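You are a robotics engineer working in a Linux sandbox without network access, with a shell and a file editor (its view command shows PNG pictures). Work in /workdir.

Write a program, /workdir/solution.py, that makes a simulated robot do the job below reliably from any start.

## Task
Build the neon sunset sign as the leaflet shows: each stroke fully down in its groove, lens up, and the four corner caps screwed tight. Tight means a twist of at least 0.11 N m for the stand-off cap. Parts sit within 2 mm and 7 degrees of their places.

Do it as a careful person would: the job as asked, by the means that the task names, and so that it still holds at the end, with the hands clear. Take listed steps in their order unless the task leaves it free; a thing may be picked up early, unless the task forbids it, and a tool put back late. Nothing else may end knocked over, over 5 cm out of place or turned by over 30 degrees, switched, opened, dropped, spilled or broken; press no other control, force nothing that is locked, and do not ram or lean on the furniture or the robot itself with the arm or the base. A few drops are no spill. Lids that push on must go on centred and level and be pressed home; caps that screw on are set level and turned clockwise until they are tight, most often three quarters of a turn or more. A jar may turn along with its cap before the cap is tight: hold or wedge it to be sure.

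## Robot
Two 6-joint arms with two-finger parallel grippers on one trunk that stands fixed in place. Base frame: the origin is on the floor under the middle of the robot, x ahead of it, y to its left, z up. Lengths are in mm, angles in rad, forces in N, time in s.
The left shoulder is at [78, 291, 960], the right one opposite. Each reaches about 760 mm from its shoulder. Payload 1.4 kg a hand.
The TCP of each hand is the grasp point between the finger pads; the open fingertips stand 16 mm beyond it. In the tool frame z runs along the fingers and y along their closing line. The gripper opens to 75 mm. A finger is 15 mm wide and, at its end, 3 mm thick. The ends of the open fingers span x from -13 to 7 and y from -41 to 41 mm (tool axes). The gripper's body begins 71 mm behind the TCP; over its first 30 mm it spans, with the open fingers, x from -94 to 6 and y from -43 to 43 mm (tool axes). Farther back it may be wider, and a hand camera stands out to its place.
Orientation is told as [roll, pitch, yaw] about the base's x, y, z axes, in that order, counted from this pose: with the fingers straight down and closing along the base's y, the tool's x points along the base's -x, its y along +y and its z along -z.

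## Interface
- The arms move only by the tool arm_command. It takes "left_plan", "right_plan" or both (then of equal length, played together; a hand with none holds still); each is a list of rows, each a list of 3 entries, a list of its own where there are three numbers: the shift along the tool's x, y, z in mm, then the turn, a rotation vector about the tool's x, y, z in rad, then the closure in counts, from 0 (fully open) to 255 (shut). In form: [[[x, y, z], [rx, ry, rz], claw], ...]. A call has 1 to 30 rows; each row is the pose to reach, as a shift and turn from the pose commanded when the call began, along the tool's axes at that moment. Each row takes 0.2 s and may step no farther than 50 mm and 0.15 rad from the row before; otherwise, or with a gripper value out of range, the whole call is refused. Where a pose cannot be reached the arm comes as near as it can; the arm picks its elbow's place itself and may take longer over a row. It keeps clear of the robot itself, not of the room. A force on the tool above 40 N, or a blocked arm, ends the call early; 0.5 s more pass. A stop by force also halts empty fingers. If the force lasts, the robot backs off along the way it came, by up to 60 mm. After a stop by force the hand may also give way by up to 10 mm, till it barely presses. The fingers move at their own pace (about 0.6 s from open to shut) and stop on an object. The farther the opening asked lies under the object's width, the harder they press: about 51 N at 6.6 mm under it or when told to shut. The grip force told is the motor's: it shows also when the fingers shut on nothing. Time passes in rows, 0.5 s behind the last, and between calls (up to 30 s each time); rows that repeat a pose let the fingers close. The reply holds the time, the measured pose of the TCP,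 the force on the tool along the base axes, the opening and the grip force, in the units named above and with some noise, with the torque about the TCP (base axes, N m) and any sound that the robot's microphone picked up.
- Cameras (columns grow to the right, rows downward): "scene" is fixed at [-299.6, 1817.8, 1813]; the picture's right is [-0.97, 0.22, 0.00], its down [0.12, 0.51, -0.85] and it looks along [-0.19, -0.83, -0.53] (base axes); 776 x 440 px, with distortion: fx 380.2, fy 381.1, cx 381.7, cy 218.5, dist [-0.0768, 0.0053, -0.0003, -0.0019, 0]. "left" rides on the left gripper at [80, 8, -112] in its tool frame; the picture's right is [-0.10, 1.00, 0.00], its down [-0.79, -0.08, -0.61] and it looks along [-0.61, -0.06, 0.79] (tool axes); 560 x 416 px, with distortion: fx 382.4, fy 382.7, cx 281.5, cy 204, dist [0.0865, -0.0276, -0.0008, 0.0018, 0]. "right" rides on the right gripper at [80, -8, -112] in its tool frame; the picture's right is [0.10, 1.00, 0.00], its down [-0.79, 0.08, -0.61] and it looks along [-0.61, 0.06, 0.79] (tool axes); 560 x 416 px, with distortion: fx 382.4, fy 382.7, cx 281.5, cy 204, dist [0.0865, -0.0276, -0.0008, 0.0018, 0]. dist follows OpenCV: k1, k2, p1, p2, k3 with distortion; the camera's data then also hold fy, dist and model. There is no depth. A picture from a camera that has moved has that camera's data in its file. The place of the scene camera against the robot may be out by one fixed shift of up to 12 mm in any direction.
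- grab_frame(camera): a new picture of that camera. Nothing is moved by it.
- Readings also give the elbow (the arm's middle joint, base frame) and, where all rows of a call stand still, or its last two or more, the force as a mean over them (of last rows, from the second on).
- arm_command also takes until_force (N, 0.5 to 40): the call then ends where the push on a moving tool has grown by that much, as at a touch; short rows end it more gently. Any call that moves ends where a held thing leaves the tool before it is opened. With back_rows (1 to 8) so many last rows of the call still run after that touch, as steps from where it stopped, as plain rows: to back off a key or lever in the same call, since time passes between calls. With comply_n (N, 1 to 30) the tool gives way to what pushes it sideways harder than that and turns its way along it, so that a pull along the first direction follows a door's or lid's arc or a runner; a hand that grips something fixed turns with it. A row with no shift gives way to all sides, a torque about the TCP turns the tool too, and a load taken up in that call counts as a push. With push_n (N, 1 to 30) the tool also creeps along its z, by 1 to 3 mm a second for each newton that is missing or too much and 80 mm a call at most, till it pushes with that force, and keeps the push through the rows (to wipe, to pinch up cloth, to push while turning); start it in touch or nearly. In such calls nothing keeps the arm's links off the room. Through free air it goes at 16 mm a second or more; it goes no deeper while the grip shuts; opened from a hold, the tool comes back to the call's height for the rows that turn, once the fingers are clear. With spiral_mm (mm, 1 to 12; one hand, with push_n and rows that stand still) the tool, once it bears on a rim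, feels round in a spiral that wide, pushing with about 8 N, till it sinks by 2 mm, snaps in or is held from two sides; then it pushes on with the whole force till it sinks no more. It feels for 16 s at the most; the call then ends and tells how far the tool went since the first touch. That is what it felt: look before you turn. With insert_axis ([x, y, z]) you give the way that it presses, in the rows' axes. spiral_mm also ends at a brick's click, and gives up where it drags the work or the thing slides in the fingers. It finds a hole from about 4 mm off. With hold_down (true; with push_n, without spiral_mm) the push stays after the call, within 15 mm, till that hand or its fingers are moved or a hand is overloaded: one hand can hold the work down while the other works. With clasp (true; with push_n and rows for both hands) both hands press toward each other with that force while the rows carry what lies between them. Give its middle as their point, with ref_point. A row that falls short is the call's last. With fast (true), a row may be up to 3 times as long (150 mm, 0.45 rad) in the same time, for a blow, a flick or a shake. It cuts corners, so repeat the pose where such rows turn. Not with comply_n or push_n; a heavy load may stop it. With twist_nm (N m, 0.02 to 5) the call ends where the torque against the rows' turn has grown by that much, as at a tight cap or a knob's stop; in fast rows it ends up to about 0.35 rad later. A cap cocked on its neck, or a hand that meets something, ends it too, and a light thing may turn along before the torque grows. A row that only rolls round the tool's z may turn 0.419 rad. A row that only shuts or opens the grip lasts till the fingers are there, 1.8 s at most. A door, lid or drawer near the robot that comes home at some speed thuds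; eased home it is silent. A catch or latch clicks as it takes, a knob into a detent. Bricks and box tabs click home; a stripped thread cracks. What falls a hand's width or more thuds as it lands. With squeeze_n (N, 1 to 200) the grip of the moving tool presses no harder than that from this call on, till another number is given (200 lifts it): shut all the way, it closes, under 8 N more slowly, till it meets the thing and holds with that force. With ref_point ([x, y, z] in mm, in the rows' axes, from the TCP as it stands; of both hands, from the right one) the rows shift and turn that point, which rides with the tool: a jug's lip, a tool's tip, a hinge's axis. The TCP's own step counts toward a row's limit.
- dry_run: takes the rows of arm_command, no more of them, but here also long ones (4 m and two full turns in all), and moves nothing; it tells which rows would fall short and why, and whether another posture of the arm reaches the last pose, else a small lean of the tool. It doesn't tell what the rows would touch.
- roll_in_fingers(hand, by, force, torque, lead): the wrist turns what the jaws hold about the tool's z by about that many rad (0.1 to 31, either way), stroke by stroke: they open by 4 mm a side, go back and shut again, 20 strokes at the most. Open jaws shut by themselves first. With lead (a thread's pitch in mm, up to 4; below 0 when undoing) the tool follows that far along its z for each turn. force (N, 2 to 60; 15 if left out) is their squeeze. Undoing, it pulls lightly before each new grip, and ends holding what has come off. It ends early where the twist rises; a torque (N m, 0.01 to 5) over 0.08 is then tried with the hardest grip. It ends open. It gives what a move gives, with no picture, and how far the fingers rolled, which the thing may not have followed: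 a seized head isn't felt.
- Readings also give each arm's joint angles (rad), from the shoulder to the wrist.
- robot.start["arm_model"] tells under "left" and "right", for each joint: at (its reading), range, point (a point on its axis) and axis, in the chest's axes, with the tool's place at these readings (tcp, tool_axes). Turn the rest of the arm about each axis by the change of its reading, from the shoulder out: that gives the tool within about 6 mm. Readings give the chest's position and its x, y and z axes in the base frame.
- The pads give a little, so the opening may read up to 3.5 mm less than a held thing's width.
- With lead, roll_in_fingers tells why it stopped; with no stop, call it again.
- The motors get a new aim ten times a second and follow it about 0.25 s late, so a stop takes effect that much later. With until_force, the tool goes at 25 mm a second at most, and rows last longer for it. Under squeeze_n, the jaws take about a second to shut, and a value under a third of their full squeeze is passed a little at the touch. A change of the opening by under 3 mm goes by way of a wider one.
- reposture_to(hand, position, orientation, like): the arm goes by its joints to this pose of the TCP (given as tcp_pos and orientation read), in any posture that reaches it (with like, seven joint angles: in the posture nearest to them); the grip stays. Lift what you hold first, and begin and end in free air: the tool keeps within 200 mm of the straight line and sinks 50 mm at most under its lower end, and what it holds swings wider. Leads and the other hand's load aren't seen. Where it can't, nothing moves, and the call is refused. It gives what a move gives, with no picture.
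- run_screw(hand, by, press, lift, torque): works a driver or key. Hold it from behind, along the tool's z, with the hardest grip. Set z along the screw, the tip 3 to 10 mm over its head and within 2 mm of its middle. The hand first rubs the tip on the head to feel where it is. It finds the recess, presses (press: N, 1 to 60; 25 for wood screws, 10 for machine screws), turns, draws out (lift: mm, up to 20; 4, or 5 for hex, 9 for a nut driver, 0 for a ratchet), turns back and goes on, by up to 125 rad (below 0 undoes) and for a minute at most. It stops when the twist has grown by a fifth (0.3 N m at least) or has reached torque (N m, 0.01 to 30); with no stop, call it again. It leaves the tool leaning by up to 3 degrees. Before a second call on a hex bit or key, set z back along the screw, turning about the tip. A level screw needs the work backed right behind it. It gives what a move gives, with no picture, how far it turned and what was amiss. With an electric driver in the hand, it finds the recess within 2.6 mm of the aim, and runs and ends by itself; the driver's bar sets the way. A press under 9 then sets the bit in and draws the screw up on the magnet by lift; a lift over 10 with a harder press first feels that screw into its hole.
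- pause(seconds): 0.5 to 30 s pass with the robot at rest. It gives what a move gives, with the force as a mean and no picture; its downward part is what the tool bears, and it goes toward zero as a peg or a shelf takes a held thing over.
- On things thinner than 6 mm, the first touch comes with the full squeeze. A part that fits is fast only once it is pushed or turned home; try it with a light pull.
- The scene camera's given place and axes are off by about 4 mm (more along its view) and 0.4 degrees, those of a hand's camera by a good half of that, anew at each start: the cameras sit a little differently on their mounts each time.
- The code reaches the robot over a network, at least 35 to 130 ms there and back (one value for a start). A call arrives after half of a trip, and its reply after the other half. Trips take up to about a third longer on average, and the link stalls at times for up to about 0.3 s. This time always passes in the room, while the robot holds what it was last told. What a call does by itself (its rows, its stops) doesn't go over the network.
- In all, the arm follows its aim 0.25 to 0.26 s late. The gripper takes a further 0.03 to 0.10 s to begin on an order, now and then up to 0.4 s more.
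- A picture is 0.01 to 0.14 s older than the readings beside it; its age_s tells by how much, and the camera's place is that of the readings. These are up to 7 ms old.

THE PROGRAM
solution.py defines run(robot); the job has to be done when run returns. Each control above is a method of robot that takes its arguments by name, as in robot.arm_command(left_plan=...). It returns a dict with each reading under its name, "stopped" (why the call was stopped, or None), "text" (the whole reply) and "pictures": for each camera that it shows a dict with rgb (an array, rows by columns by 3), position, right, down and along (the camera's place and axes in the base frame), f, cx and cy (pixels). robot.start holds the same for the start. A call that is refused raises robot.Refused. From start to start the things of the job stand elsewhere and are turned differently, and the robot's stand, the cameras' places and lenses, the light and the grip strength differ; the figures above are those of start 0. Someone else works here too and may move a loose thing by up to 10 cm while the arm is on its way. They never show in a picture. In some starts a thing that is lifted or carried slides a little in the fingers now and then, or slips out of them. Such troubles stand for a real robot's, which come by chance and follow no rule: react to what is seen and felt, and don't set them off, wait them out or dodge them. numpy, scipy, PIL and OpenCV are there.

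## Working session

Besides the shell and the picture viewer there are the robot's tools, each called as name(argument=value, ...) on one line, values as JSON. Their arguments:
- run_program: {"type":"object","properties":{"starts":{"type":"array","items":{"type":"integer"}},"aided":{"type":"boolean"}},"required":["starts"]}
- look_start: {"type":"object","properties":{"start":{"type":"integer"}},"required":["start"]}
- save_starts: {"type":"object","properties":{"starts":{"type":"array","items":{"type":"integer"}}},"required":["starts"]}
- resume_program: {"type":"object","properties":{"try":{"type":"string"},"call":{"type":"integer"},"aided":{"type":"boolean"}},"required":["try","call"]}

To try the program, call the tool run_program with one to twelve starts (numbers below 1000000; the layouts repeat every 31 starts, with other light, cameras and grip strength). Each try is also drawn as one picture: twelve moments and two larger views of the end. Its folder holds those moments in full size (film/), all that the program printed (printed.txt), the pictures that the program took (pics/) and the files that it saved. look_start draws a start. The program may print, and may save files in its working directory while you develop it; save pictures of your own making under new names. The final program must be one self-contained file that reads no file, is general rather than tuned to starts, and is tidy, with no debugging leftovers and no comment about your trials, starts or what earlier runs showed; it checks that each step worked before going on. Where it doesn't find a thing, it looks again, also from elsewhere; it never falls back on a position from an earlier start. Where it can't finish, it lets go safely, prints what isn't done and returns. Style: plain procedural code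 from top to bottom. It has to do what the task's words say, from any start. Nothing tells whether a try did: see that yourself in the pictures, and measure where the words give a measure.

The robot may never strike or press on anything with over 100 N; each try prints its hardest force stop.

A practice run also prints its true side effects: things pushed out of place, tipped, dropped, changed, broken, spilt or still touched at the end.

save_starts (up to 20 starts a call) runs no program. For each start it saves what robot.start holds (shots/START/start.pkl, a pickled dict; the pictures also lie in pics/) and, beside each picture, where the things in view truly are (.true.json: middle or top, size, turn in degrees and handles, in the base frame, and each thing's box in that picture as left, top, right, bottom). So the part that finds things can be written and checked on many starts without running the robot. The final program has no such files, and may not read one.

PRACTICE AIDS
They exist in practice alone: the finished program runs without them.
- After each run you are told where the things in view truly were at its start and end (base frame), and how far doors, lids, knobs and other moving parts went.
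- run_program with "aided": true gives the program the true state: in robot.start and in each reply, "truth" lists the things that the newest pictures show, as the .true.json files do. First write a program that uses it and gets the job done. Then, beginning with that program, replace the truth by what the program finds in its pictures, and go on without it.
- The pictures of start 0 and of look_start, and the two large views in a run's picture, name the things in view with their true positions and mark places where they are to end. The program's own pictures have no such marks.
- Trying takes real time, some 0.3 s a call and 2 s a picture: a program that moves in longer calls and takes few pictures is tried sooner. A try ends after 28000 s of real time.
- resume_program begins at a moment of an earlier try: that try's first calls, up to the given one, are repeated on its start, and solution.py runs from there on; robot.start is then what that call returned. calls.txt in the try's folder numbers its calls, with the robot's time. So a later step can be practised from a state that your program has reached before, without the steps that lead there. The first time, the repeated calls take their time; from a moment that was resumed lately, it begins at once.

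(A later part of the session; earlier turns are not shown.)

run_program(starts=[45,50,43,59,57,42,44,46,47,33,49,36], aided=true)

```text
start 45: the program ran to its end; ended at 1797 s after 988 calls; force stops 1, the hardest at 40 N; side effects: none; picture: runs/025_start45/film.png
truly, at the start (base frame, mm): grooved backboard middle [369.0, 93.0, 760.0], turned -90.0 degrees; neon sun middle [404.0, 554.0, 748.0], turned -11.0 degrees; neon ray middle [372.0, 381.0, 748.0], turned -117.0 degrees; neon ray middle [421.0, -155.0, 748.0], turned 146.0 degrees; neon ray middle [311.0, -131.0, 748.0], turned 29.0 degrees; neon hull middle [471.0, -296.0, 748.0], turned -82.0 degrees; neon mainsail middle [671.0, 378.0, 748.0], turned -118.0 degrees; long neon wave middle [242.0, 408.0, 748.0], turned -12.0 degrees; long neon wave middle [538.0, 138.0, 748.0], turned -71.0 degrees; short neon wave middle [430.0, 375.0, 748.0], turned -172.0 degrees; neon gull middle [507.0, -151.0, 748.0], turned -121.0 degrees; neon gull middle [299.0, 349.0, 748.0], turned 4.0 degrees; stand-off cap middle [380.0, -197.0, 747.0], turned 172.0 degrees; leaflet middle [697.0, 22.0, 873.0], turned -92.0 degrees
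truly, at the end (base frame, mm): grooved backboard middle [413.0, 266.0, 760.0], turned -103.0 degrees; neon sun middle [427.0, 330.0, 774.0], turned -103.0 degrees; neon ray middle [456.0, 280.0, 774.0], turned 131.0 degrees; neon ray middle [415.0, 263.0, 774.0], turned 95.0 degrees; neon ray middle [478.0, 319.0, 774.0], turned 168.0 degrees; neon ray middle [474.0, 363.0, 774.0], turned -156.0 degrees; neon hull middle [368.0, 181.0, 774.0], turned -103.0 degrees; neon mainsail middle [427.0, 139.0, 774.0], turned -103.0 degrees; neon jib middle [436.0, 200.0, 774.0], turned -103.0 degrees; long neon wave middle [350.0, 280.0, 774.0], turned -103.0 degrees; long neon wave middle [328.0, 183.0, 774.0], turned 77.0 degrees; long neon wave middle [372.0, 377.0, 774.0], turned -103.0 degrees; neon gull middle [494.0, 239.0, 774.0], turned -113.0 degrees; neon gull middle [523.0, 355.0, 774.0], turned -95.0 degrees; stand-off cap middle [346.0, 438.0, 778.0], turned -172.0 degrees; stand-off cap middle [479.0, 94.0, 778.0], turned -153.0 degrees
The sign is built.

start 50: the program ran to its end; ended at 1948 s after 1113 calls; force stops 0; side effects: none; picture: runs/025_start50/film.png
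truly, at the start (base frame, mm): grooved backboard middle [535.0, -59.0, 760.0], turned -179.0 degrees; neon sun middle [610.0, 417.0, 748.0], turned -34.0 degrees; neon ray middle [432.0, 369.0, 748.0], turned -3.0 degrees; neon ray middle [339.0, 464.0, 748.0], turned 57.0 degrees; neon ray middle [328.0, -416.0, 748.0], turned -131.0 degrees; neon ray middle [414.0, -415.0, 748.0], turned -1.0 degrees; neon hull middle [669.0, -386.0, 748.0], turned -98.0 degrees; neon mainsail middle [632.0, 125.0, 748.0], turned 8.0 degrees; neon jib middle [567.0, -355.0, 748.0], turned 115.0 degrees; long neon wave middle [520.0, 176.0, 748.0], turned -119.0 degrees; long neon wave middle [479.0, -375.0, 748.0], turned 90.0 degrees; long neon wave middle [399.0, 280.0, 748.0], turned 18.0 degrees; short neon wave middle [422.0, -246.0, 748.0], turned 75.0 degrees; short neon wave middle [568.0, 299.0, 748.0], turned -85.0 degrees; neon gull middle [363.0, -280.0, 748.0], turned 22.0 degrees; neon gull middle [378.0, 203.0, 748.0], turned -159.0 degrees
truly, at the end (base frame, mm): grooved backboard middle [431.0, -70.0, 760.0], turned 92.0 degrees; neon sun middle [433.0, -135.0, 774.0], turned 92.0 degrees; neon ray middle [380.0, -137.0, 774.0], turned -179.0 degrees; neon ray middle [393.0, -94.0, 774.0], turned 146.0 degrees; neon ray middle [432.0, -204.0, 774.0], turned -107.0 degrees; neon ray middle [395.0, -179.0, 774.0], turned -142.0 degrees; neon hull middle [453.0, 24.0, 774.0], turned 92.0 degrees; neon mainsail middle [384.0, 49.0, 774.0], turned 92.0 degrees; neon jib middle [392.0, -12.0, 774.0], turned 92.0 degrees; long neon wave middle [492.0, 32.0, 774.0], turned -89.0 degrees; long neon wave middle [497.0, -167.0, 774.0], turned 92.0 degrees; long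 neon wave middle [494.0, -67.0, 774.0], turned 92.0 degrees; short neon wave middle [527.0, -16.0, 774.0], turned -88.0 degrees; neon gull middle [346.0, -184.0, 774.0], turned 100.0 degrees; neon gull middle [345.0, -64.0, 774.0], turned 81.0 degrees; stand-off cap middle [529.0, 86.0, 778.0], turned -29.0 degrees
The sign is built.

start 43: the program ran to its end; ended at 2500 s after 1493 calls; force stops 0; side effects: none; picture: runs/025_start43/film.png
truly, at the start (base frame, mm): grooved backboard middle [590.0, -66.0, 760.0], turned -92.0 degrees; neon sun middle [471.0, 408.0, 748.0], turned -9.0 degrees; neon ray middle [395.0, 261.0, 748.0], turned 15.0 degrees; neon ray middle [485.0, -440.0, 748.0], turned 142.0 degrees; neon hull middle [545.0, -308.0, 748.0], turned 126.0 degrees; neon mainsail middle [773.0, 195.0, 748.0], turned 35.0 degrees; neon jib middle [419.0, -289.0, 748.0], turned 81.0 degrees; long neon wave middle [392.0, 130.0, 748.0], turned 111.0 degrees; long neon wave middle [514.0, -396.0, 748.0], turned 0.0 degrees; long neon wave middle [486.0, 271.0, 748.0], turned -6.0 degrees; short neon wave middle [416.0, -473.0, 748.0], turned -177.0 degrees; short neon wave middle [661.0, 337.0, 748.0], turned 144.0 degrees; neon gull middle [443.0, -377.0, 748.0], turned -100.0 degrees; neon gull middle [486.0, 196.0, 748.0], turned 41.0 degrees; stand-off cap middle [382.0, -385.0, 747.0], turned 117.0 degrees; stand-off cap middle [617.0, -378.0, 747.0], turned -3.0 degrees
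truly, at the end (base frame, mm): grooved backboard middle [460.0, 71.0, 760.0], turned -98.0 degrees; neon sun middle [470.0, 136.0, 774.0], turned -100.0 degrees; neon ray middle [514.0, 173.0, 774.0], turned 28.0 degrees; neon ray middle [521.0, 129.0, 774.0], turned 171.0 degrees; neon ray middle [501.0, 89.0, 774.0], turned -45.0 degrees; neon ray middle [462.0, 68.0, 774.0], turned 99.0 degrees; neon hull middle [422.0, -17.0, 774.0], turned -99.0 degrees; neon mainsail middle [773.0, 195.0, 748.0], turned 35.0 degrees; neon jib middle [488.0, 8.0, 774.0], turned -98.0 degrees; neon gull middle [543.0, 51.0, 774.0], turned -108.0 degrees; neon gull middle [563.0, 169.0, 774.0], turned -90.0 degrees; stand-off cap middle [539.0, -95.0, 780.0], turned 168.0 degrees; stand-off cap middle [584.0, 208.0, 778.0], turned 176.0 degrees; folded teal t-shirt middle [572.0, 597.0, 771.0], turned -89.0 degrees; folded teal t-shirt middle [564.0, 589.0, 750.0], turned -91.0 degrees
Not done: mainsail (step 8), cap 1, cap 4

start 59: the program ran to its end; ended at 1735 s after 937 calls; force stops 0; side effects: none; picture: runs/025_start59/film.png
truly, at the start (base frame, mm): grooved backboard middle [530.0, 40.0, 760.0], turned -90.0 degrees; neon sun middle [710.0, 409.0, 748.0], turned 9.0 degrees; neon ray middle [336.0, 373.0, 748.0], turned 107.0 degrees; neon ray middle [343.0, 271.0, 748.0], turned 141.0 degrees; neon ray middle [751.0, -169.0, 748.0], turned -96.0 degrees; neon ray middle [444.0, -238.0, 748.0], turned 6.0 degrees; neon ray middle [684.0, 60.0, 748.0], turned -84.0 degrees; neon hull middle [712.0, -261.0, 748.0], turned -119.0 degrees; neon mainsail middle [620.0, 271.0, 748.0], turned -57.0 degrees; neon jib middle [582.0, -188.0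, 748.0], turned -20.0 degrees; long neon wave middle [530.0, 381.0, 748.0], turned -167.0 degrees; long neon wave middle [368.0, -192.0, 748.0], turned 4.0 degrees; long neon wave middle [479.0, 286.0, 748.0], turned -145.0 degrees; short neon wave middle [404.0, -344.0, 748.0], turned 48.0 degrees; short neon wave middle [549.0, 448.0, 748.0], turned 157.0 degrees; neon gull middle [525.0, -283.0, 748.0], turned 92.0 degrees
truly, at the end (base frame, mm): grooved backboard middle [429.0, 29.0, 760.0], turned -88.0 degrees; neon sun middle [426.0, 95.0, 774.0], turned -88.0 degrees; neon ray middle [431.0, 27.0, 774.0], turned 111.0 degrees; neon ray middle [478.0, 98.0, 774.0], turned 2.0 degrees; neon ray middle [466.0, 54.0, 774.0], turned -33.0 degrees; neon hull middle [408.0, -64.0, 774.0], turned -88.0 degrees; neon mainsail middle [477.0, -89.0, 774.0], turned -88.0 degrees; neon jib middle [468.0, -28.0, 774.0], turned -87.0 degrees; long neon wave middle [369.0, -74.0, 774.0], turned 92.0 degrees; long neon wave middle [365.0, 26.0, 774.0], turned 92.0 degrees; long neon wave middle [361.0, 126.0, 774.0], turned 92.0 degrees; short neon wave middle [329.0, 75.0, 774.0], turned 92.0 degrees; neon gull middle [515.0, 25.0, 774.0], turned -97.0 degrees; neon gull middle [512.0, 144.0, 774.0], turned -79.0 degrees; stand-off cap middle [526.0, 186.0, 778.0], turned -138.0 degrees; stand-off cap middle [538.0, -119.0, 778.0], turned -155.0 degrees
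The sign is built.

start 57: the program ran to its end; ended at 2043 s after 1160 calls; force stops 1, the hardest at 45 N; side effects: none; picture: runs/025_start57/film.png
truly, at the start (base frame, mm): grooved backboard middle [529.0, 55.0, 760.0], turned -89.0 degrees; neon sun middle [773.0, 262.0, 748.0], turned -26.0 degrees; neon ray middle [591.0, 272.0, 748.0], turned 6.0 degrees; neon ray middle [323.0, -293.0, 748.0], turned 40.0 degrees; neon ray middle [685.0, 130.0, 748.0], turned 127.0 degrees; neon hull middle [666.0, -193.0, 748.0], turned -97.0 degrees; neon mainsail middle [680.0, 455.0, 748.0], turned 11.0 degrees; neon jib middle [591.0, -262.0, 748.0], turned 70.0 degrees; long neon wave middle [408.0, 425.0, 748.0], turned -100.0 degrees; long neon wave middle [351.0, -216.0, 748.0], turned 93.0 degrees; long neon wave middle [584.0, 479.0, 748.0], turned 81.0 degrees; short neon wave middle [563.0, -202.0, 748.0], turned 167.0 degrees; short neon wave middle [318.0, 355.0, 748.0], turned 105.0 degrees; neon gull middle [437.0, -215.0, 748.0], turned -7.0 degrees; neon gull middle [361.0, -59.0, 748.0], turned -81.0 degrees; stand-off cap middle [480.0, 370.0, 747.0], turned -76.0 degrees
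truly, at the end (base frame, mm): grooved backboard middle [435.0, 12.0, 760.0], turned -85.0 degrees; neon sun middle [736.0, 273.0, 748.0], turned -48.0 degrees; neon ray middle [464.0, 123.0, 774.0], turned -139.0 degrees; neon ray middle [426.0, 145.0, 774.0], turned -103.0 degrees; neon ray middle [471.0, 38.0, 774.0], turned -31.0 degrees; neon ray middle [481.0, 82.0, 774.0], turned -175.0 degrees; neon ray middle [437.0, 9.0, 774.0], turned 113.0 degrees; neon hull middle [418.0, -83.0, 774.0], turned -85.0 degrees; neon mainsail middle [487.0, -105.0, 774.0], turned -85.0 degrees; neon jib middle [476.0, -44.0, 774.0], turned -85.0 degrees; long neon wave middle [363.0, 106.0, 774.0], turned 95.0 degrees; long neon wave middle [371.0, 6.0, 774.0], turned -85.0 degrees; short neon wave middle [333.0, 54.0, 774.0], turned -84.0 degrees; short neon wave middle [341.0, -46.0, 774.0], turned 95.0 degrees; neon gull middle [521.0, 11.0, 774.0], turned -95.0 degrees; neon gull middle [513.0, 130.0, 774.0], turned -77.0 degrees
Not done: sun (step 1)

start 42: the program ran to its end; ended at 1970 s after 1107 calls; force stops 0; side effects: sunset ray on the floor; picture: runs/025_start42/film.png
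truly, at the start (base frame, mm): grooved backboard middle [601.0, 8.0, 760.0], turned 87.0 degrees; neon sun middle [524.0, 511.0, 748.0], turned -171.0 degrees; neon ray middle [359.0, 365.0, 748.0], turned 146.0 degrees; neon ray middle [413.0, 164.0, 748.0], turned -174.0 degrees; neon ray middle [367.0, -38.0, 748.0], turned -49.0 degrees; neon ray middle [375.0, -281.0, 748.0], turned 12.0 degrees; neon hull middle [521.0, -291.0, 748.0], turned -24.0 degrees; neon mainsail middle [625.0, 364.0, 748.0], turned -177.0 degrees; neon jib middle [377.0, -208.0, 748.0], turned 8.0 degrees; long neon wave middle [357.0, 519.0, 748.0], turned 161.0 degrees; long neon wave middle [628.0, -230.0, 748.0], turned 86.0 degrees; long neon wave middle [432.0, 421.0, 748.0], turned 163.0 degrees; short neon wave middle [472.0, -211.0, 748.0], turned 2.0 degrees; short neon wave middle [567.0, 416.0, 748.0], turned 95.0 degrees; neon gull middle [371.0, -133.0, 748.0], turned 168.0 degrees; neon gull middle [426.0, 252.0, 748.0], turned -57.0 degrees
truly, at the end (base frame, mm): grooved backboard middle [434.0, 4.0, 760.0], turned 86.0 degrees; neon hull middle [466.0, 95.0, 774.0], turned 86.0 degrees; neon mainsail middle [400.0, 127.0, 774.0], turned 86.0 degrees; long neon wave middle [498.0, -1.0, 774.0], turned -94.0 degrees; long neon wave middle [491.0, -101.0, 774.0], turned -94.0 degrees; long neon wave middle [505.0, 99.0, 774.0], turned 86.0 degrees; short neon wave middle [535.0, 47.0, 774.0], turned -94.0 degrees; short neon wave middle [528.0, -53.0, 774.0], turned 86.0 degrees; stand-off cap middle [548.0, 149.0, 778.0], turned 177.0 degrees
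Not done: ray (step 6)

start 44: the program ran to its end; ended at 1991 s after 1074 calls; force stops 0; side effects: none; picture: runs/025_start44/film.png
truly, at the start (base frame, mm): grooved backboard middle [404.0, -128.0, 760.0], turned -86.0 degrees; neon sun middle [489.0, 142.0, 748.0], turned -172.0 degrees; neon ray middle [275.0, 204.0, 748.0], turned 14.0 degrees; neon ray middle [607.0, 79.0, 748.0], turned -125.0 degrees; neon ray middle [235.0, -431.0, 748.0], turned 46.0 degrees; neon ray middle [398.0, -427.0, 748.0], turned 47.0 degrees; neon ray middle [599.0, -259.0, 748.0], turned -73.0 degrees; neon hull middle [723.0, -414.0, 748.0], turned -160.0 degrees; neon mainsail middle [582.0, 229.0, 748.0], turned -95.0 degrees; neon jib middle [353.0, -357.0, 748.0], turned -3.0 degrees; long neon wave middle [297.0, 335.0, 748.0], turned 109.0 degrees; long neon wave middle [297.0, -485.0, 748.0], turned -69.0 degrees; long neon wave middle [476.0, 255.0, 748.0], turned -75.0 degrees; short neon wave middle [592.0, -484.0, 748.0], turned -26.0 degrees; short neon wave middle [290.0, 99.0, 748.0], turned -89.0 degrees; neon gull middle [613.0, -363.0, 748.0], turned 69.0 degrees
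truly, at the end (base frame, mm): grooved backboard middle [402.0, -127.0, 760.0], turned -87.0 degrees; neon ray middle [439.0, -102.0, 774.0], turned -32.0 degrees; neon ray middle [433.0, -17.0, 774.0], turned 39.0 degrees; neon ray middle [450.0, -58.0, 774.0], turned 3.0 degrees; neon hull middle [383.0, -221.0, 774.0], turned -87.0 degrees; neon mainsail middle [453.0, -245.0, 774.0], turned -86.0 degrees; neon jib middle [442.0, -184.0, 774.0], turned -87.0 degrees; long neon wave middle [344.0, -231.0, 774.0], turned 93.0 degrees; short neon wave middle [307.0, -183.0, 774.0], turned -87.0 degrees; neon gull middle [483.0, -11.0, 774.0], turned -78.0 degrees; neon gull middle [488.0, -130.0, 774.0], turned -97.0 degrees; stand-off cap middle [496.0, 32.0, 778.0], turned -87.0 degrees; stand-off cap middle [514.0, -274.0, 778.0], turned -45.0 degrees; stand-off cap middle [309.0, -286.0, 778.0], turned 121.0 degrees; folded teal t-shirt middle [422.0, 547.0, 771.0], turned -89.0 degrees; folded teal t-shirt middle [414.0, 539.0, 750.0], turned -91.0 degrees
Not done: cap 1

start 46: the program ran to its end; ended at 1733 s after 999 calls; force stops 0; side effects: none; picture: runs/025_start46/film.png
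truly, at the start (base frame, mm): grooved backboard middle [530.0, -10.0, 760.0], turned -90.0 degrees; neon sun middle [399.0, 459.0, 748.0], turned -171.0 degrees; neon ray middle [612.0, 343.0, 748.0], turned -134.0 degrees; neon ray middle [566.0, 255.0, 748.0], turned -35.0 degrees; neon ray middle [435.0, -238.0, 748.0], turned 45.0 degrees; neon ray middle [432.0, -417.0, 748.0], turned 172.0 degrees; neon ray middle [718.0, -193.0, 748.0], turned 95.0 degrees; neon hull middle [528.0, -326.0, 748.0], turned 25.0 degrees; neon mainsail middle [709.0, 259.0, 748.0], turned -2.0 degrees; neon jib middle [609.0, -242.0, 748.0], turned -59.0 degrees; long neon wave middle [399.0, 298.0, 748.0], turned 136.0 degrees; long neon wave middle [437.0, -336.0, 748.0], turned -72.0 degrees; long neon wave middle [491.0, 285.0, 748.0], turned -141.0 degrees; short neon wave middle [604.0, -424.0, 748.0], turned 8.0 degrees; short neon wave middle [478.0, 204.0, 748.0], turned -31.0 degrees; neon gull middle [627.0, -348.0, 748.0], turned -104.0 degrees
truly, at the end (base frame, mm): grooved backboard middle [424.0, 7.0, 760.0], turned -90.0 degrees; neon sun middle [424.0, 73.0, 774.0], turned -89.0 degrees; neon ray middle [462.0, 114.0, 774.0], turned 36.0 degrees; neon ray middle [426.0, 141.0, 774.0], turned -108.0 degrees; neon ray middle [476.0, 73.0, 774.0], turned 0.0 degrees; neon hull middle [399.0, -86.0, 774.0], turned -90.0 degrees; neon mainsail middle [467.0, -114.0, 774.0], turned -90.0 degrees; neon jib middle [461.0, -52.0, 774.0], turned -90.0 degrees; long neon wave middle [359.0, -93.0, 774.0], turned 90.0 degrees; long neon wave middle [360.0, 6.0, 774.0], turned 90.0 degrees; long neon wave middle [360.0, 106.0, 774.0], turned 90.0 degrees; short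 neon wave middle [326.0, -43.0, 774.0], turned 90.0 degrees; short neon wave middle [326.0, 57.0, 774.0], turned -90.0 degrees; neon gull middle [509.0, -2.0, 774.0], turned -100.0 degrees; neon gull middle [511.0, 118.0, 774.0], turned -81.0 degrees; stand-off cap middle [527.0, 159.0, 778.0], turned 149.0 degrees
The sign is built.

start 47: the program ran to its end; ended at 1975 s after 1068 calls; force stops 0; side effects: none; picture: runs/025_start47/film.png
truly, at the start (base frame, mm): grooved backboard middle [530.0, -110.0, 760.0], turned -90.0 degrees; neon sun middle [607.0, 281.0, 748.0], turned 120.0 degrees; neon ray middle [348.0, 157.0, 748.0], turned 149.0 degrees; neon ray middle [696.0, -75.0, 748.0], turned 136.0 degrees; neon ray middle [384.0, -342.0, 748.0], turned 100.0 degrees; neon ray middle [674.0, -477.0, 748.0], turned 104.0 degrees; neon ray middle [699.0, -189.0, 748.0], turned -18.0 degrees; neon hull middle [681.0, -353.0, 748.0], turned 76.0 degrees; neon mainsail middle [698.0, 189.0, 748.0], turned 175.0 degrees; neon jib middle [593.0, -348.0, 748.0], turned 82.0 degrees; long neon wave middle [331.0, 273.0, 748.0], turned 97.0 degrees; long neon wave middle [515.0, -446.0, 748.0], turned 144.0 degrees; long neon wave middle [476.0, 226.0, 748.0], turned 109.0 degrees; short neon wave middle [353.0, 12.0, 748.0], turned 92.0 degrees; neon gull middle [360.0, -115.0, 748.0], turned -4.0 degrees; neon gull middle [406.0, 220.0, 748.0], turned 58.0 degrees
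truly, at the end (base frame, mm): grooved backboard middle [419.0, -61.0, 760.0], turned -91.0 degrees; neon sun middle [420.0, 4.0, 774.0], turned -91.0 degrees; neon ray middle [460.0, 46.0, 774.0], turned -145.0 degrees; neon ray middle [458.0, -39.0, 774.0], turned 143.0 degrees; neon ray middle [473.0, 3.0, 774.0], turned -1.0 degrees; neon hull middle [392.0, -154.0, 774.0], turned -91.0 degrees; neon mainsail middle [459.0, -183.0, 774.0], turned -91.0 degrees; neon jib middle [455.0, -121.0, 774.0], turned -91.0 degrees; long neon wave middle [353.0, -160.0, 774.0], turned -91.0 degrees; long neon wave middle [355.0, -60.0, 774.0], turned -91.0 degrees; short neon wave middle [320.0, -110.0, 774.0], turned 89.0 degrees; neon gull middle [504.0, -71.0, 774.0], turned -101.0 degrees; neon gull middle [509.0, 48.0, 774.0], turned -83.0 degrees; stand-off cap middle [525.0, 89.0, 778.0], turned 154.0 degrees; stand-off cap middle [519.0, -217.0, 778.0], turned 78.0 degrees; stand-off cap middle [313.0, -212.0, 778.0], turned 151.0 degrees
The sign is built.

start 33: the program ran to its end; ended at 2009 s after 1165 calls; force stops 8, the hardest at 40 N; side effects: none; picture: runs/025_start33/film.png
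truly, at the start (base frame, mm): grooved backboard middle [480.0, -7.0, 760.0], turned -92.0 degrees; neon sun middle [314.0, 185.0, 748.0], turned -86.0 degrees; neon ray middle [435.0, 376.0, 748.0], turned 179.0 degrees; neon ray middle [539.0, -297.0, 748.0], turned 102.0 degrees; neon ray middle [353.0, -337.0, 748.0], turned 99.0 degrees; neon ray middle [686.0, -319.0, 748.0], turned -156.0 degrees; neon hull middle [558.0, -360.0, 748.0], turned 4.0 degrees; neon mainsail middle [581.0, 398.0, 748.0], turned -48.0 degrees; neon jib middle [276.0, -67.0, 748.0], turned -13.0 degrees; long neon wave middle [606.0, 289.0, 748.0], turned -169.0 degrees; long neon wave middle [446.0, -320.0, 748.0], turned 166.0 degrees; long neon wave middle [335.0, 424.0, 748.0], turned -41.0 degrees; short neon wave middle [361.0, -408.0, 748.0], turned 26.0 degrees; short neon wave middle [246.0, 405.0, 748.0], turned 94.0 degrees; neon gull middle [308.0, -278.0, 748.0], turned 22.0 degrees; neon gull middle [577.0, 216.0, 748.0], turned -58.0 degrees
truly, at the end (base frame, mm): grooved backboard middle [448.0, 41.0, 760.0], turned -99.0 degrees; neon sun middle [459.0, 106.0, 774.0], turned -99.0 degrees; neon ray middle [504.0, 142.0, 774.0], turned -153.0 degrees; neon ray middle [511.0, 98.0, 774.0], turned 171.0 degrees; neon ray middle [490.0, 58.0, 774.0], turned 134.0 degrees; neon ray middle [450.0, 39.0, 774.0], turned -81.0 degrees; neon hull middle [409.0, -46.0, 774.0], turned -99.0 degrees; neon mainsail middle [471.0, -85.0, 774.0], turned -99.0 degrees; neon jib middle [476.0, -23.0, 774.0], turned -100.0 degrees; long neon wave middle [369.0, -47.0, 774.0], turned 80.0 degrees; long neon wave middle [386.0, 52.0, 774.0], turned -99.0 degrees; long neon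 wave middle [402.0, 150.0, 774.0], turned -99.0 degrees; short neon wave middle [360.0, 106.0, 774.0], turned 80.0 degrees; short neon wave middle [344.0, 8.0, 774.0], turned 80.0 degrees; neon gull middle [532.0, 19.0, 774.0], turned -109.0 degrees; neon gull middle [553.0, 137.0, 774.0], turned -91.0 degrees
Not done: cap 1

start 49: the program ran to its end; ended at 1605 s after 865 calls; force stops 0; side effects: none; picture: runs/025_start49/film.png
truly, at the start (base frame, mm): grooved backboard middle [424.0, -62.0, 760.0], turned -89.0 degrees; neon sun middle [411.0, 398.0, 748.0], turned -128.0 degrees; neon ray middle [323.0, 303.0, 748.0], turned -6.0 degrees; neon ray middle [315.0, 256.0, 748.0], turned 69.0 degrees; neon ray middle [423.0, -315.0, 748.0], turned -40.0 degrees; neon ray middle [267.0, -464.0, 748.0], turned -61.0 degrees; neon ray middle [427.0, -267.0, 748.0], turned 71.0 degrees; neon hull middle [498.0, -446.0, 748.0], turned -10.0 degrees; neon mainsail middle [555.0, 200.0, 748.0], turned -157.0 degrees; neon jib middle [351.0, -312.0, 748.0], turned 90.0 degrees; long neon wave middle [507.0, 312.0, 748.0], turned -130.0 degrees; long neon wave middle [273.0, -354.0, 748.0], turned 106.0 degrees; long neon wave middle [437.0, 170.0, 748.0], turned -28.0 degrees; short neon wave middle [364.0, -448.0, 748.0], turned -67.0 degrees; short neon wave middle [246.0, 292.0, 748.0], turned 131.0 degrees; neon gull middle [599.0, -274.0, 748.0], turned 36.0 degrees
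truly, at the end (base frame, mm): grooved backboard middle [419.0, -57.0, 760.0], turned -90.0 degrees; neon sun middle [418.0, 9.0, 774.0], turned -90.0 degrees; neon ray middle [420.0, 77.0, 774.0], turned -108.0 degrees; neon ray middle [470.0, 10.0, 774.0], turned 1.0 degrees; neon ray middle [457.0, -33.0, 774.0], turned -36.0 degrees; neon ray middle [457.0, 52.0, 774.0], turned -143.0 degrees; neon hull middle [395.0, -150.0, 774.0], turned -90.0 degrees; neon mainsail middle [463.0, -178.0, 774.0], turned -90.0 degrees; long neon wave middle [355.0, -58.0, 774.0], turned 90.0 degrees; long neon wave middle [356.0, -157.0, 774.0], turned -90.0 degrees; long neon wave middle [354.0, 43.0, 774.0], turned 91.0 degrees; short neon wave middle [321.0, -8.0, 774.0], turned 90.0 degrees; short neon wave middle [322.0, -108.0, 774.0], turned 90.0 degrees; neon gull middle [505.0, -64.0, 774.0], turned -100.0 degrees; neon gull middle [506.0, 56.0, 774.0], turned -81.0 degrees; stand-off cap middle [524.0, -209.0, 778.0], turned -66.0 degrees
The sign is built.

start 36: the program ran to its end; ended at 1612 s after 890 calls; force stops 0; side effects: none; picture: runs/025_start36/film.png
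truly, at the start (base frame, mm): grooved backboard middle [396.0, -61.0, 760.0], turned -92.0 degrees; neon sun middle [669.0, 370.0, 748.0], turned 130.0 degrees; neon ray middle [331.0, 148.0, 748.0], turned 14.0 degrees; neon ray middle [603.0, 20.0, 748.0], turned -175.0 degrees; neon ray middle [444.0, -412.0, 748.0], turned 71.0 degrees; neon ray middle [561.0, -213.0, 748.0], turned -44.0 degrees; neon ray middle [343.0, -388.0, 748.0], turned -53.0 degrees; neon hull middle [678.0, -336.0, 748.0], turned 5.0 degrees; neon mainsail middle [630.0, 231.0, 748.0], turned -143.0 degrees; neon jib middle [381.0, -292.0, 748.0], turned -162.0 degrees; long neon wave middle [271.0, 243.0, 748.0], turned 10.0 degrees; long neon wave middle [265.0, -403.0, 748.0], turned 111.0 degrees; long neon wave middle [400.0, 299.0, 748.0], turned 53.0 degrees; short neon wave middle [287.0, -300.0, 748.0], turned -35.0 degrees; short neon wave middle [532.0, 408.0, 748.0], turned -54.0 degrees; neon gull middle [526.0, -270.0, 748.0], turned -169.0 degrees
truly, at the end (base frame, mm): grooved backboard middle [396.0, -58.0, 760.0], turned -94.0 degrees; neon sun middle [400.0, 8.0, 774.0], turned -94.0 degrees; neon ray middle [407.0, 76.0, 774.0], turned -112.0 degrees; neon ray middle [441.0, 48.0, 774.0], turned 32.0 degrees; neon ray middle [452.0, 4.0, 774.0], turned -4.0 degrees; neon hull middle [365.0, -149.0, 774.0], turned -94.0 degrees; neon mainsail middle [431.0, -181.0, 774.0], turned -94.0 degrees; neon jib middle [429.0, -119.0, 774.0], turned -94.0 degrees; long neon wave middle [326.0, -154.0, 774.0], turned -94.0 degrees; long neon wave middle [332.0, -54.0, 774.0], turned -93.0 degrees; long neon wave middle [339.0, 46.0, 774.0], turned -93.0 degrees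; short neon wave middle [295.0, -101.0, 774.0], turned 86.0 degrees; short neon wave middle [301.0, -1.0, 774.0], turned -94.0 degrees; neon gull middle [490.0, 47.0, 774.0], turned -85.0 degrees; neon gull middle [481.0, -71.0, 774.0], turned -104.0 degrees; stand-off cap middle [283.0, -204.0, 778.0], turned -107.0 degrees
The sign is built.
```

```bash
cd /workdir/dev; python ins.py '025_start4[34]' | cut -c1-420 | grep -v -E "^ *[0-9]+ [0-9]+ [a-z ]+: (P\(stage\) )?P W\([^)]*\)( t-?[0-9.]+)+ F-?[0-9.]+( off[0-9.]+){1,3}$"; python ins.py '025_start33' | cut -c1-520 | grep -E "STUD|==|STOP|NOT"
```

```text
== 025_start43
 AWAY@v34 AWAY@v36 AWAY@v37 AWAY@v41 AWAY@v45 AWAY@v49 AWAY@v53 AWAY@v57 PULL@v61 PULL@v63 PULL@v65
 368 1 ray: P STAND@v79 P W(180,1,p9,r14,c0.66) t-5.1 F-5.7 off0.52
 434 2 ray: P SLID@v88 W(0,1,p9,r14,c0.66) t-4.5 F-2.8 F-3.1 NOT_DOWN@v89 W(0,1,p9,r14,c1.86) t-4.9 F-3.2 F-3.0 off0.44
 623 5 ray: P(None) P RAKE@v112 SEARCH@v114 P(None) P P RAKE@v120 SEARCH@v124 P(None) P RAKE@v129 SEARCH@v133 P(None) P RAKE@v138 STOP(stopped in row 7 (righ)@v138 DROPPED@v138 SEARCH@v138 P(None) P(stage) P P RAKE@v149 SEARCH@v153 P(stage) P W(180,1,p9,r14,c0.67) t-4.4 F-4.3 off0.77
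 923 7 mainsail: P(None) FAILED@v169
1045 11 long wave: P SEARCH@v185 P W(160,1,p9,r14,c1.22) t-4.4 F-4.8 off0.53
1202 15 gull: P W(143,1,p9,r14,c3.61) t-4.8 F-5.3 off0.56 off0.71 off0.31 off0.19 off0.69 off0.28 off1.11 off0.54 off0.27 off0.56 off0.25 off0.3 off0.53 off0.38 off0.61 off0.5
1270 STUD 2: P t8.9 F4.3 h3.7 TURNING@v223 h0.1 h-0.6 h-0.6
1435 STUD 3: P t9.1 F-0.2 NOT_ON@v236 t9.7 F3.8 h3.9 TURNING@v238 STOP(None)@v239 h3.9 TURNING@v240 STOP(None)@v241 STOP(None)@v241 STOP(None)@v241 STOP(None)@v241 STOP(stopped in row 7 (righ)@v253 h2.8 TURNING@v258 h1.9
1760 STUD 0: P t9.3 F5.3 h3.9 TURNING@v275 h4.7 h1.5 TURNING@v303 STOP(stopped in row 1 (righ)@v309 h2.0 h-0.8 TURNING@v331 h-0.8 h-1.4
2319 STUD 1: P t5.9 F4.3 h3.7 TURNING@v361 h0.1 off1.0 off0.24 off0.03 off0.54 off0.22 off0.84 off0.74 off0.83 off0.62 off0.46 off0.27 off0.53 off0.42 off0.62 off0.3 end 2496
== 025_start44

 306 5 ray: P(stage) SLID@v62 P W(180,1,p9,r14,c0.76) t-4.9 F-4.7 off0.57
 367 6 hull: P(stage) SLID@v71 P W(121,1,p9,r14,c1.42) t-4.4 F-5.7 off0.84
 482 8 jib: P P W(0,-1,p9,r14,c0.53) t-4.9 F-5.6 off0.23
 730 14 gull: P P(stage) P W(143,1,p9,r14,c0.62) t-6.0 F-6.8 off0.77
 820 15 gull: P(stage) SEARCH@v133 P(stage) P W(37,-1,p9,r14,c0.58) t-2.5 t-6.6 F-7.0 off0.41 off0.14 off0.35 off0.44 off0.15 off0.63 off0.31 off0.18 off0.58 off0.5 off0.46 off0.71 off0.01 off1.05 off0.45 off0.18 off0.78
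 995 STUD 3: P t5.0 F4.3 h3.9 TURNING@v171 h-1.6 h-1.0 h-0.1
1162 STUD 2: P t4.0 F2.8 h3.1 TURNING@v187 h0.6
1338 STUD 1: P t5.9 F3.2 h2.5 TURNING@v197 h-0.1
1482 STUD 0: P STOP(stopped in row 7 (righ)@v205 DROPPED@v205 SEARCH@v205 P t1.8 F-0.1 NOT_ON@v226 t1.3 F-0.1 NOT_ON@v227 P SEARCH@v229 P SEARCH@v246 P P t9.6 t9.7 t9.9 t9.5 t9.7 NOT_ON@v254 t9.8 t9.7 t9.8 t9.9 F1.3 NOT_ON@v255 P t8.8 F0.2 NOT_ON@v260 t8.9 t8.8 F0.1 NOT_ON@v261 off0.34 off0.26 off0.47 off0.3 off1.36 off0.33 off0.43 off0.47 off0.53 off0.56 off0.66 off0.6 off1.06 off0.5 off0.15 off0.41 off0.76 end 1986
== 025_start33
 294 5 ray: P STOP(stopped in row 10 (rig)@v61 SEARCH@v62 P P SEARCH@v65 P P SEARCH@v68 P SEARCH@v71 P P SEARCH@v75 P P W(0,1,p9,r14,c1.51) t-3.7 F-4.8 off0.36
 853 STUD 2: P t2.8 F2.6 h3.4 TURNING@v160 h-0.1
1016 STUD 3: P t5.0 F4.8 h3.6 TURNING@v170 STOP(stopped in row 1 (righ)@v178 h-0.8 h-0.7 TURNING@v200 h2.2 h-1.3
1326 STUD 0: P t3.9 F3.0 h3.8 TURNING@v212 STOP(stopped in row 1 (righ)@v213 STOP(stopped in row 1 (righ)@v221 STOP(stopped in row 5 (righ)@v226 h3.4 h4.3 h3.8 TURNING@v230 STOP(stopped in row 3 (righ)@v254 h6.7 h-0.3 TURNING@v261 STOP(stopped in row 1 (righ)@v262 STOP(stopped in row 5 (righ)@v263 STOP(stopped in row 1 (righ)@v263 STOP(stopped in row 4 (righ)@v271 h4.7 hNone h-0.0
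1833 STUD 1: P t4.8 F4.2 h2.0 TURNING@v284 h-0.3 off0.47 off0.41 off0.13 off0.3 off0.58 off0.57 off0.23 off0.38 off0.52 off0.13 off0.33 off0.29 off0.47 off0.33 off0.76 off0.61 end 2005
```

```bash
cd /workdir/dev; ls; wc -l src/*.py; ls ../runs | tail -15
```

```text
ba.pkl
ba.py
base0.py
board0.py
bview.py
cam0.py
cov.py
d_main.py
fake.py
fitb.py
full.py
gerr.py
ins.py
kerr.py
kin0.py
layouts.pkl
ld.py
lib.py
lib_old.py
mk.sh
moved.py
mp.py
oracle.py
poses0.pkl
reach.py
rel.py
s_main.py
sheet.py
src
src_v1
src_v2
src_v3
src_v4
src_v5
src_v6
t.py
t1.py
t10.py
t11.py
t12.py
t13.py
t14.py
t15.py
t16.py
t17.py
t18.py
t19.py
t2.py
t20.py
t21.py
t22.py
t23.py
t24.py
t3.py
t4.py
t5.py
t6.py
t7.py
t8.py
t9.py
truths.pkl
undef.py
upd.py
x_first.py
x_ins.py
x_ins2.py
x_main.py
x_servo.py
x_survey.py
    32 src/dbg.py
   363 src/p1_geom.py
   270 src/p2_board.py
   233 src/p3_parts.py
   143 src/p4_motion.py
   458 src/p5_plan.py
   125 src/p6_survey.py
   151 src/p7_a_look.py
   296 src/p7_b_handle.py
   186 src/p7_c_board.py
   156 src/p7_d_stroke.py
   151 src/p7_e_cap.py
    62 src/p8_main.py
  2626 total
024_start18
024_start2
024_start26
025_start33
025_start36
025_start42
025_start43
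025_start44
025_start45
025_start46
025_start47
025_start49
025_start50
025_start57
025_start59
```

```bash
cd /workdir/dev; cat src/p7_e_cap.py src/p8_main.py
```

```text
# ---------------------------------------------------------------- screwing a cap on

CAP_OPENING = 2 * CAP_RADIUS + 8
TIGHT_TWIST = 0.17
# Where a cap comes down on its stud, along the tool's heading and across it, and the sizes of a rub's steps.
CAP_TAPS = [(0, 0, 0), (-2.5, 0, 0), (2.5, 0, 0), (0, 2.5, 0), (0, -2.5, 0)]
RUB = (0.4, 0.6, 0.8, 1, 1, 1, 1, 1, 1, 0.85, 0.7, 0.55, 0.4, 0.2, 0)


def press_on(hand, stud, heading):
    """Sets the held cap down on a stud and rubs it round there; True if the stud went into it."""
    held = ARM[hand]['held']

    def goal(place):
        return flat_pose(*stud_place(stud) + place, heading - heading_of(inverse(held['grip'])))

    def cap_place():
        return held_pose(hand)[:3, 3] - stud_place(stud)

    def step(place, force=(0, 0, 0)):
        return pushing(hand, goal(place) @ inverse(held['grip']), stud_place(stud) + place, force, lag)

    def sinks_at(spot):
        drive(hand, [step((*spot, STUD_HEIGHT + 3 - 4 * share), (0, 0, -2 * share ** 2)) for share in (0.3, 0.6, 0.85, 1)])
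        log('  C tap', cap_place())  #DBG
        middle, top = spot, max(cap_place()[2], STUD_HEIGHT - 1)
        # A cap that bears on the stud drifts off as it is rubbed round; each rub makes up for the last one's drift.
        for force in (1.6, 2.2, 2.8):
            if cap_place()[2] < top - 2.2 or norm(cap_place()[:2]) > 9:
                break
            drive(hand, [step((*middle, top - 1), (force * size * math.cos(turn), force * size * math.sin(turn), -2))
                         for size, turn in zip(RUB, np.arange(len(RUB)) * math.pi / 3)])
            log('  C rub', middle, cap_place())  #DBG
            middle = middle + np.clip(spot - cap_place()[:2], -5, 5)
        return cap_place()[2] < top - 2.2

    ahead = pose(turn=(0, 0, heading))
    for _ in range(2):
        view = hover(hand, lambda: goal(apply(ahead, (8, 0, STUD_HEIGHT + 13))))
        if not view:
            return False
        see_stud(view, stud)
        lag = lag_of(hand)
        for spot in apply(ahead, CAP_TAPS)[:, :2]:
            drive(hand, [step((*spot, STUD_HEIGHT + height)) for height in (10, 7, 5, 4, 3.3, 3)])
            log('  C near', spot, cap_place())  #DBG
            lag = lag_of(hand)
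            if sinks_at(spot):
                x, y, _ = cap_place()
                drive(hand, [step((x, y, 3), (*force, -3)) for force in ((1.5, 0), (0, 1.5), (-1.5, 0), (0, -1.5), (0, 0))])
                log('  C final', cap_place())  #DBG
                if 1.0 < cap_place()[2] < STUD_HEIGHT - 2.8 and norm(cap_place()[:2]) < 6:
                    return holding(hand)
                break
            drive(hand, [step((*spot, STUD_HEIGHT + height)) for height in (0, 3, 7)])
        log('NOT ON')  #DBG
        unload(hand)
    return False


def cap_pixels(view, stud):
    return silhouette(view, 'cap', pose(stud_place(stud) + [0, 0, 3]), 6)


def tighten(hand, stud):
    """Turns a cap until two strokes running have met the twist of a tight one: whether they did, and the angle."""
    way = turning_way(hand, stud, height_maps())
    if way is None:
        return False, 0.0
    first, last = way['middle'] + way['sweep'] / 2, way['middle'] - way['sweep'] / 2
    log('TURNING', stud, hand, np.degrees([way['tilt'], way['sweep']]))  #DBG

    def hold(heading):
        return hold_at(stud_place(stud) + [0, 0, 3], heading, way['tilt'])

    def heading():
        return way['middle'] + wrap(heading_of(tool(hand)) - way['middle'])

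    def arc_to(end, step):
        return [hold(angle) for angle in np.linspace(heading(), end, math.ceil(abs(end - heading()) / step) + 2)[1:]]

    total, stops, misses, unseen = 0.0, 0, 0, 0.0
    hover(hand, lambda: raised(hold(first), 25), claw_for(CAP_OPENING + 4))
    while stops < 2 and total < 12 * math.pi and misses < 4:
        if unseen > 7:
            view, unseen = look(hand), 0
            see_board(view, stud_place(stud), cap_pixels(view, stud))
            log('  cap', true_near(stud_place(stud)), true_board())  #DBG
        anchor(hand)
        settle(hand, hold(first), 2.5, 3.5, 0.1, 2)
        set_grip(hand, 0, squeeze_n=35)
        start, gripped = heading(), ARM[hand]['width'] > 2 * CAP_RADIUS - 5
        ran = gripped and drive(hand, arc_to(last, 0.13), twist_nm=TIGHT_TWIST)
        angle, gripped = start - heading(), ARM[hand]['width'] > 2 * CAP_RADIUS - 5
        log('TURN', ran, math.degrees(angle), math.degrees(total), miss_of(hand, hold(heading()))[0], ARM[hand]['width'], WORLD['reply'][hand + '_grasp_force'])  #DBG
        total, unseen = total + max(angle, 0.2), unseen + angle
        stops = 0 if ran or not gripped else stops + 1 if angle < 0.6 else 1
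        set_grip(hand, CAP_OPENING)
        if not gripped:
            misses += 1
            rise(hand, 25)
            hover(hand, lambda: raised(hold(first), 25))
        elif stops < 2:
            drive(hand, arc_to(first, 0.28), fast=True)
    rise(hand, 38)
    return stops == 2, total


def cap_height(hand, stud):
    """How high a cap's foot stands over the board; None if no cap is seen on the stud."""
    def views():
        yield look(hand)
        yield from close_views(hand, pose(stud_place(stud)), range(0, 360, 60))

    for _, view in zip(range(4), views()):
        seen = see_board(view, stud_place(stud), cap_pixels(view, stud))
        fit = fit_thing(view, 'cap', pose(stud_place(stud) + [0, 0, 2.5]),
                        np.diag(1 / np.square([0.03, 0.03, 10, 0.001, 0.001, 0.001])), (8, 5, 3, 2))
        log('  cap height', seen, fit and (round(fit['pose'][2, 3] - stud_place(stud)[2], 1), round(fit['share'], 2)), true_near(stud_place(stud)))  #DBG
        if seen and fit and fit['share'] > 0.45:
            return fit['pose'][2, 3] - stud_place(stud)[2]
    return None


def build_cap(stud):
    def finish(hand, maps):
        return stud_costs(hand, stud, maps)

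    for _ in range(4):
        hand = fetch('cap', finish)
        if hand is None:
            return
        way = turning_way(hand, stud, height_maps())
        if not (way and press_on(hand, stud, way['middle'])):
            if holding(hand):
                give_back(hand, finish)
            continue
        let_go(hand, RELEASE_ROOM + 3)
        if cap_height(hand, stud) is None and any(take_in(view, 'cap') for view in views_of(stud_place(stud), 240)):
            continue
        total = 0.0
        for _ in range(3):
            (tight, angle), height = tighten(hand, stud), cap_height(hand, stud)
            total += angle
            if tight and (total > 6 * math.pi or height is None or height < 1.6):
                WORLD['tight'].add(stud)
                break
        WORLD['capped'].add(stud)
        return


# ---------------------------------------------------------------- the job

def rake_in_far_things():
    """While the jib is still loose, draws in what is out of the hands' reach."""
    for _ in range(10):
        far = [thing for thing in WORLD['things'] if not can_pick(thing, height_maps([thing]))]
        if not far or not (any(clear_round(thing) or rake(thing) for thing in far) or arrange_board()):
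            return


def mend_strokes():
    """Checks all strokes that are in, and sets those in again that have come up."""
    for groove in unseated_grooves():
        note_unseated(groove)
        build_stroke(groove)


def build_sign():
    """Does the leaflet's steps in their order, and ends at the first one that can't be done."""
    if not survey():
        return
    arrange_board()
    for groove, (kind, *_) in enumerate(GROOVES):
        log('GROOVE', groove, kind)  #DBG
        if kind == 'jib':
            rake_in_far_things()
        if not build_stroke(groove):
            log('FAILED', groove)  #DBG
            continue  #DBG
            return
    mend_strokes()
    arrange_board()
    for stud in sorted(range(len(STUDS)), key=lambda stud: -stud_place(stud)[0]):
        log('STUD', stud)  #DBG
        build_cap(stud)
    mend_strokes()


def hands_clear():
    for hand in HANDS:
        if holding(hand):
            set_aside(hand)
        park(hand)


def run(robot):
    begin(robot)
    try:  #DBG
        work(robot)  #DBG
    finally:  #DBG
        dump()  #DBG
def work(robot):  #DBG
    for step in (build_sign, hands_clear):
        try:
            step()
        except robot.Refused as refusal:
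            print('The robot refused a move:', refusal)
    undone = [f'{kind} (step {groove + 1})' for groove, (kind, *_) in enumerate(GROOVES) if groove not in WORLD['filled']]
    undone += [f'cap {stud + 1}' for stud in range(len(STUDS)) if stud not in WORLD['tight']]
    print('Not done: ' + ', '.join(undone) if undone else 'The sign is built.')
```

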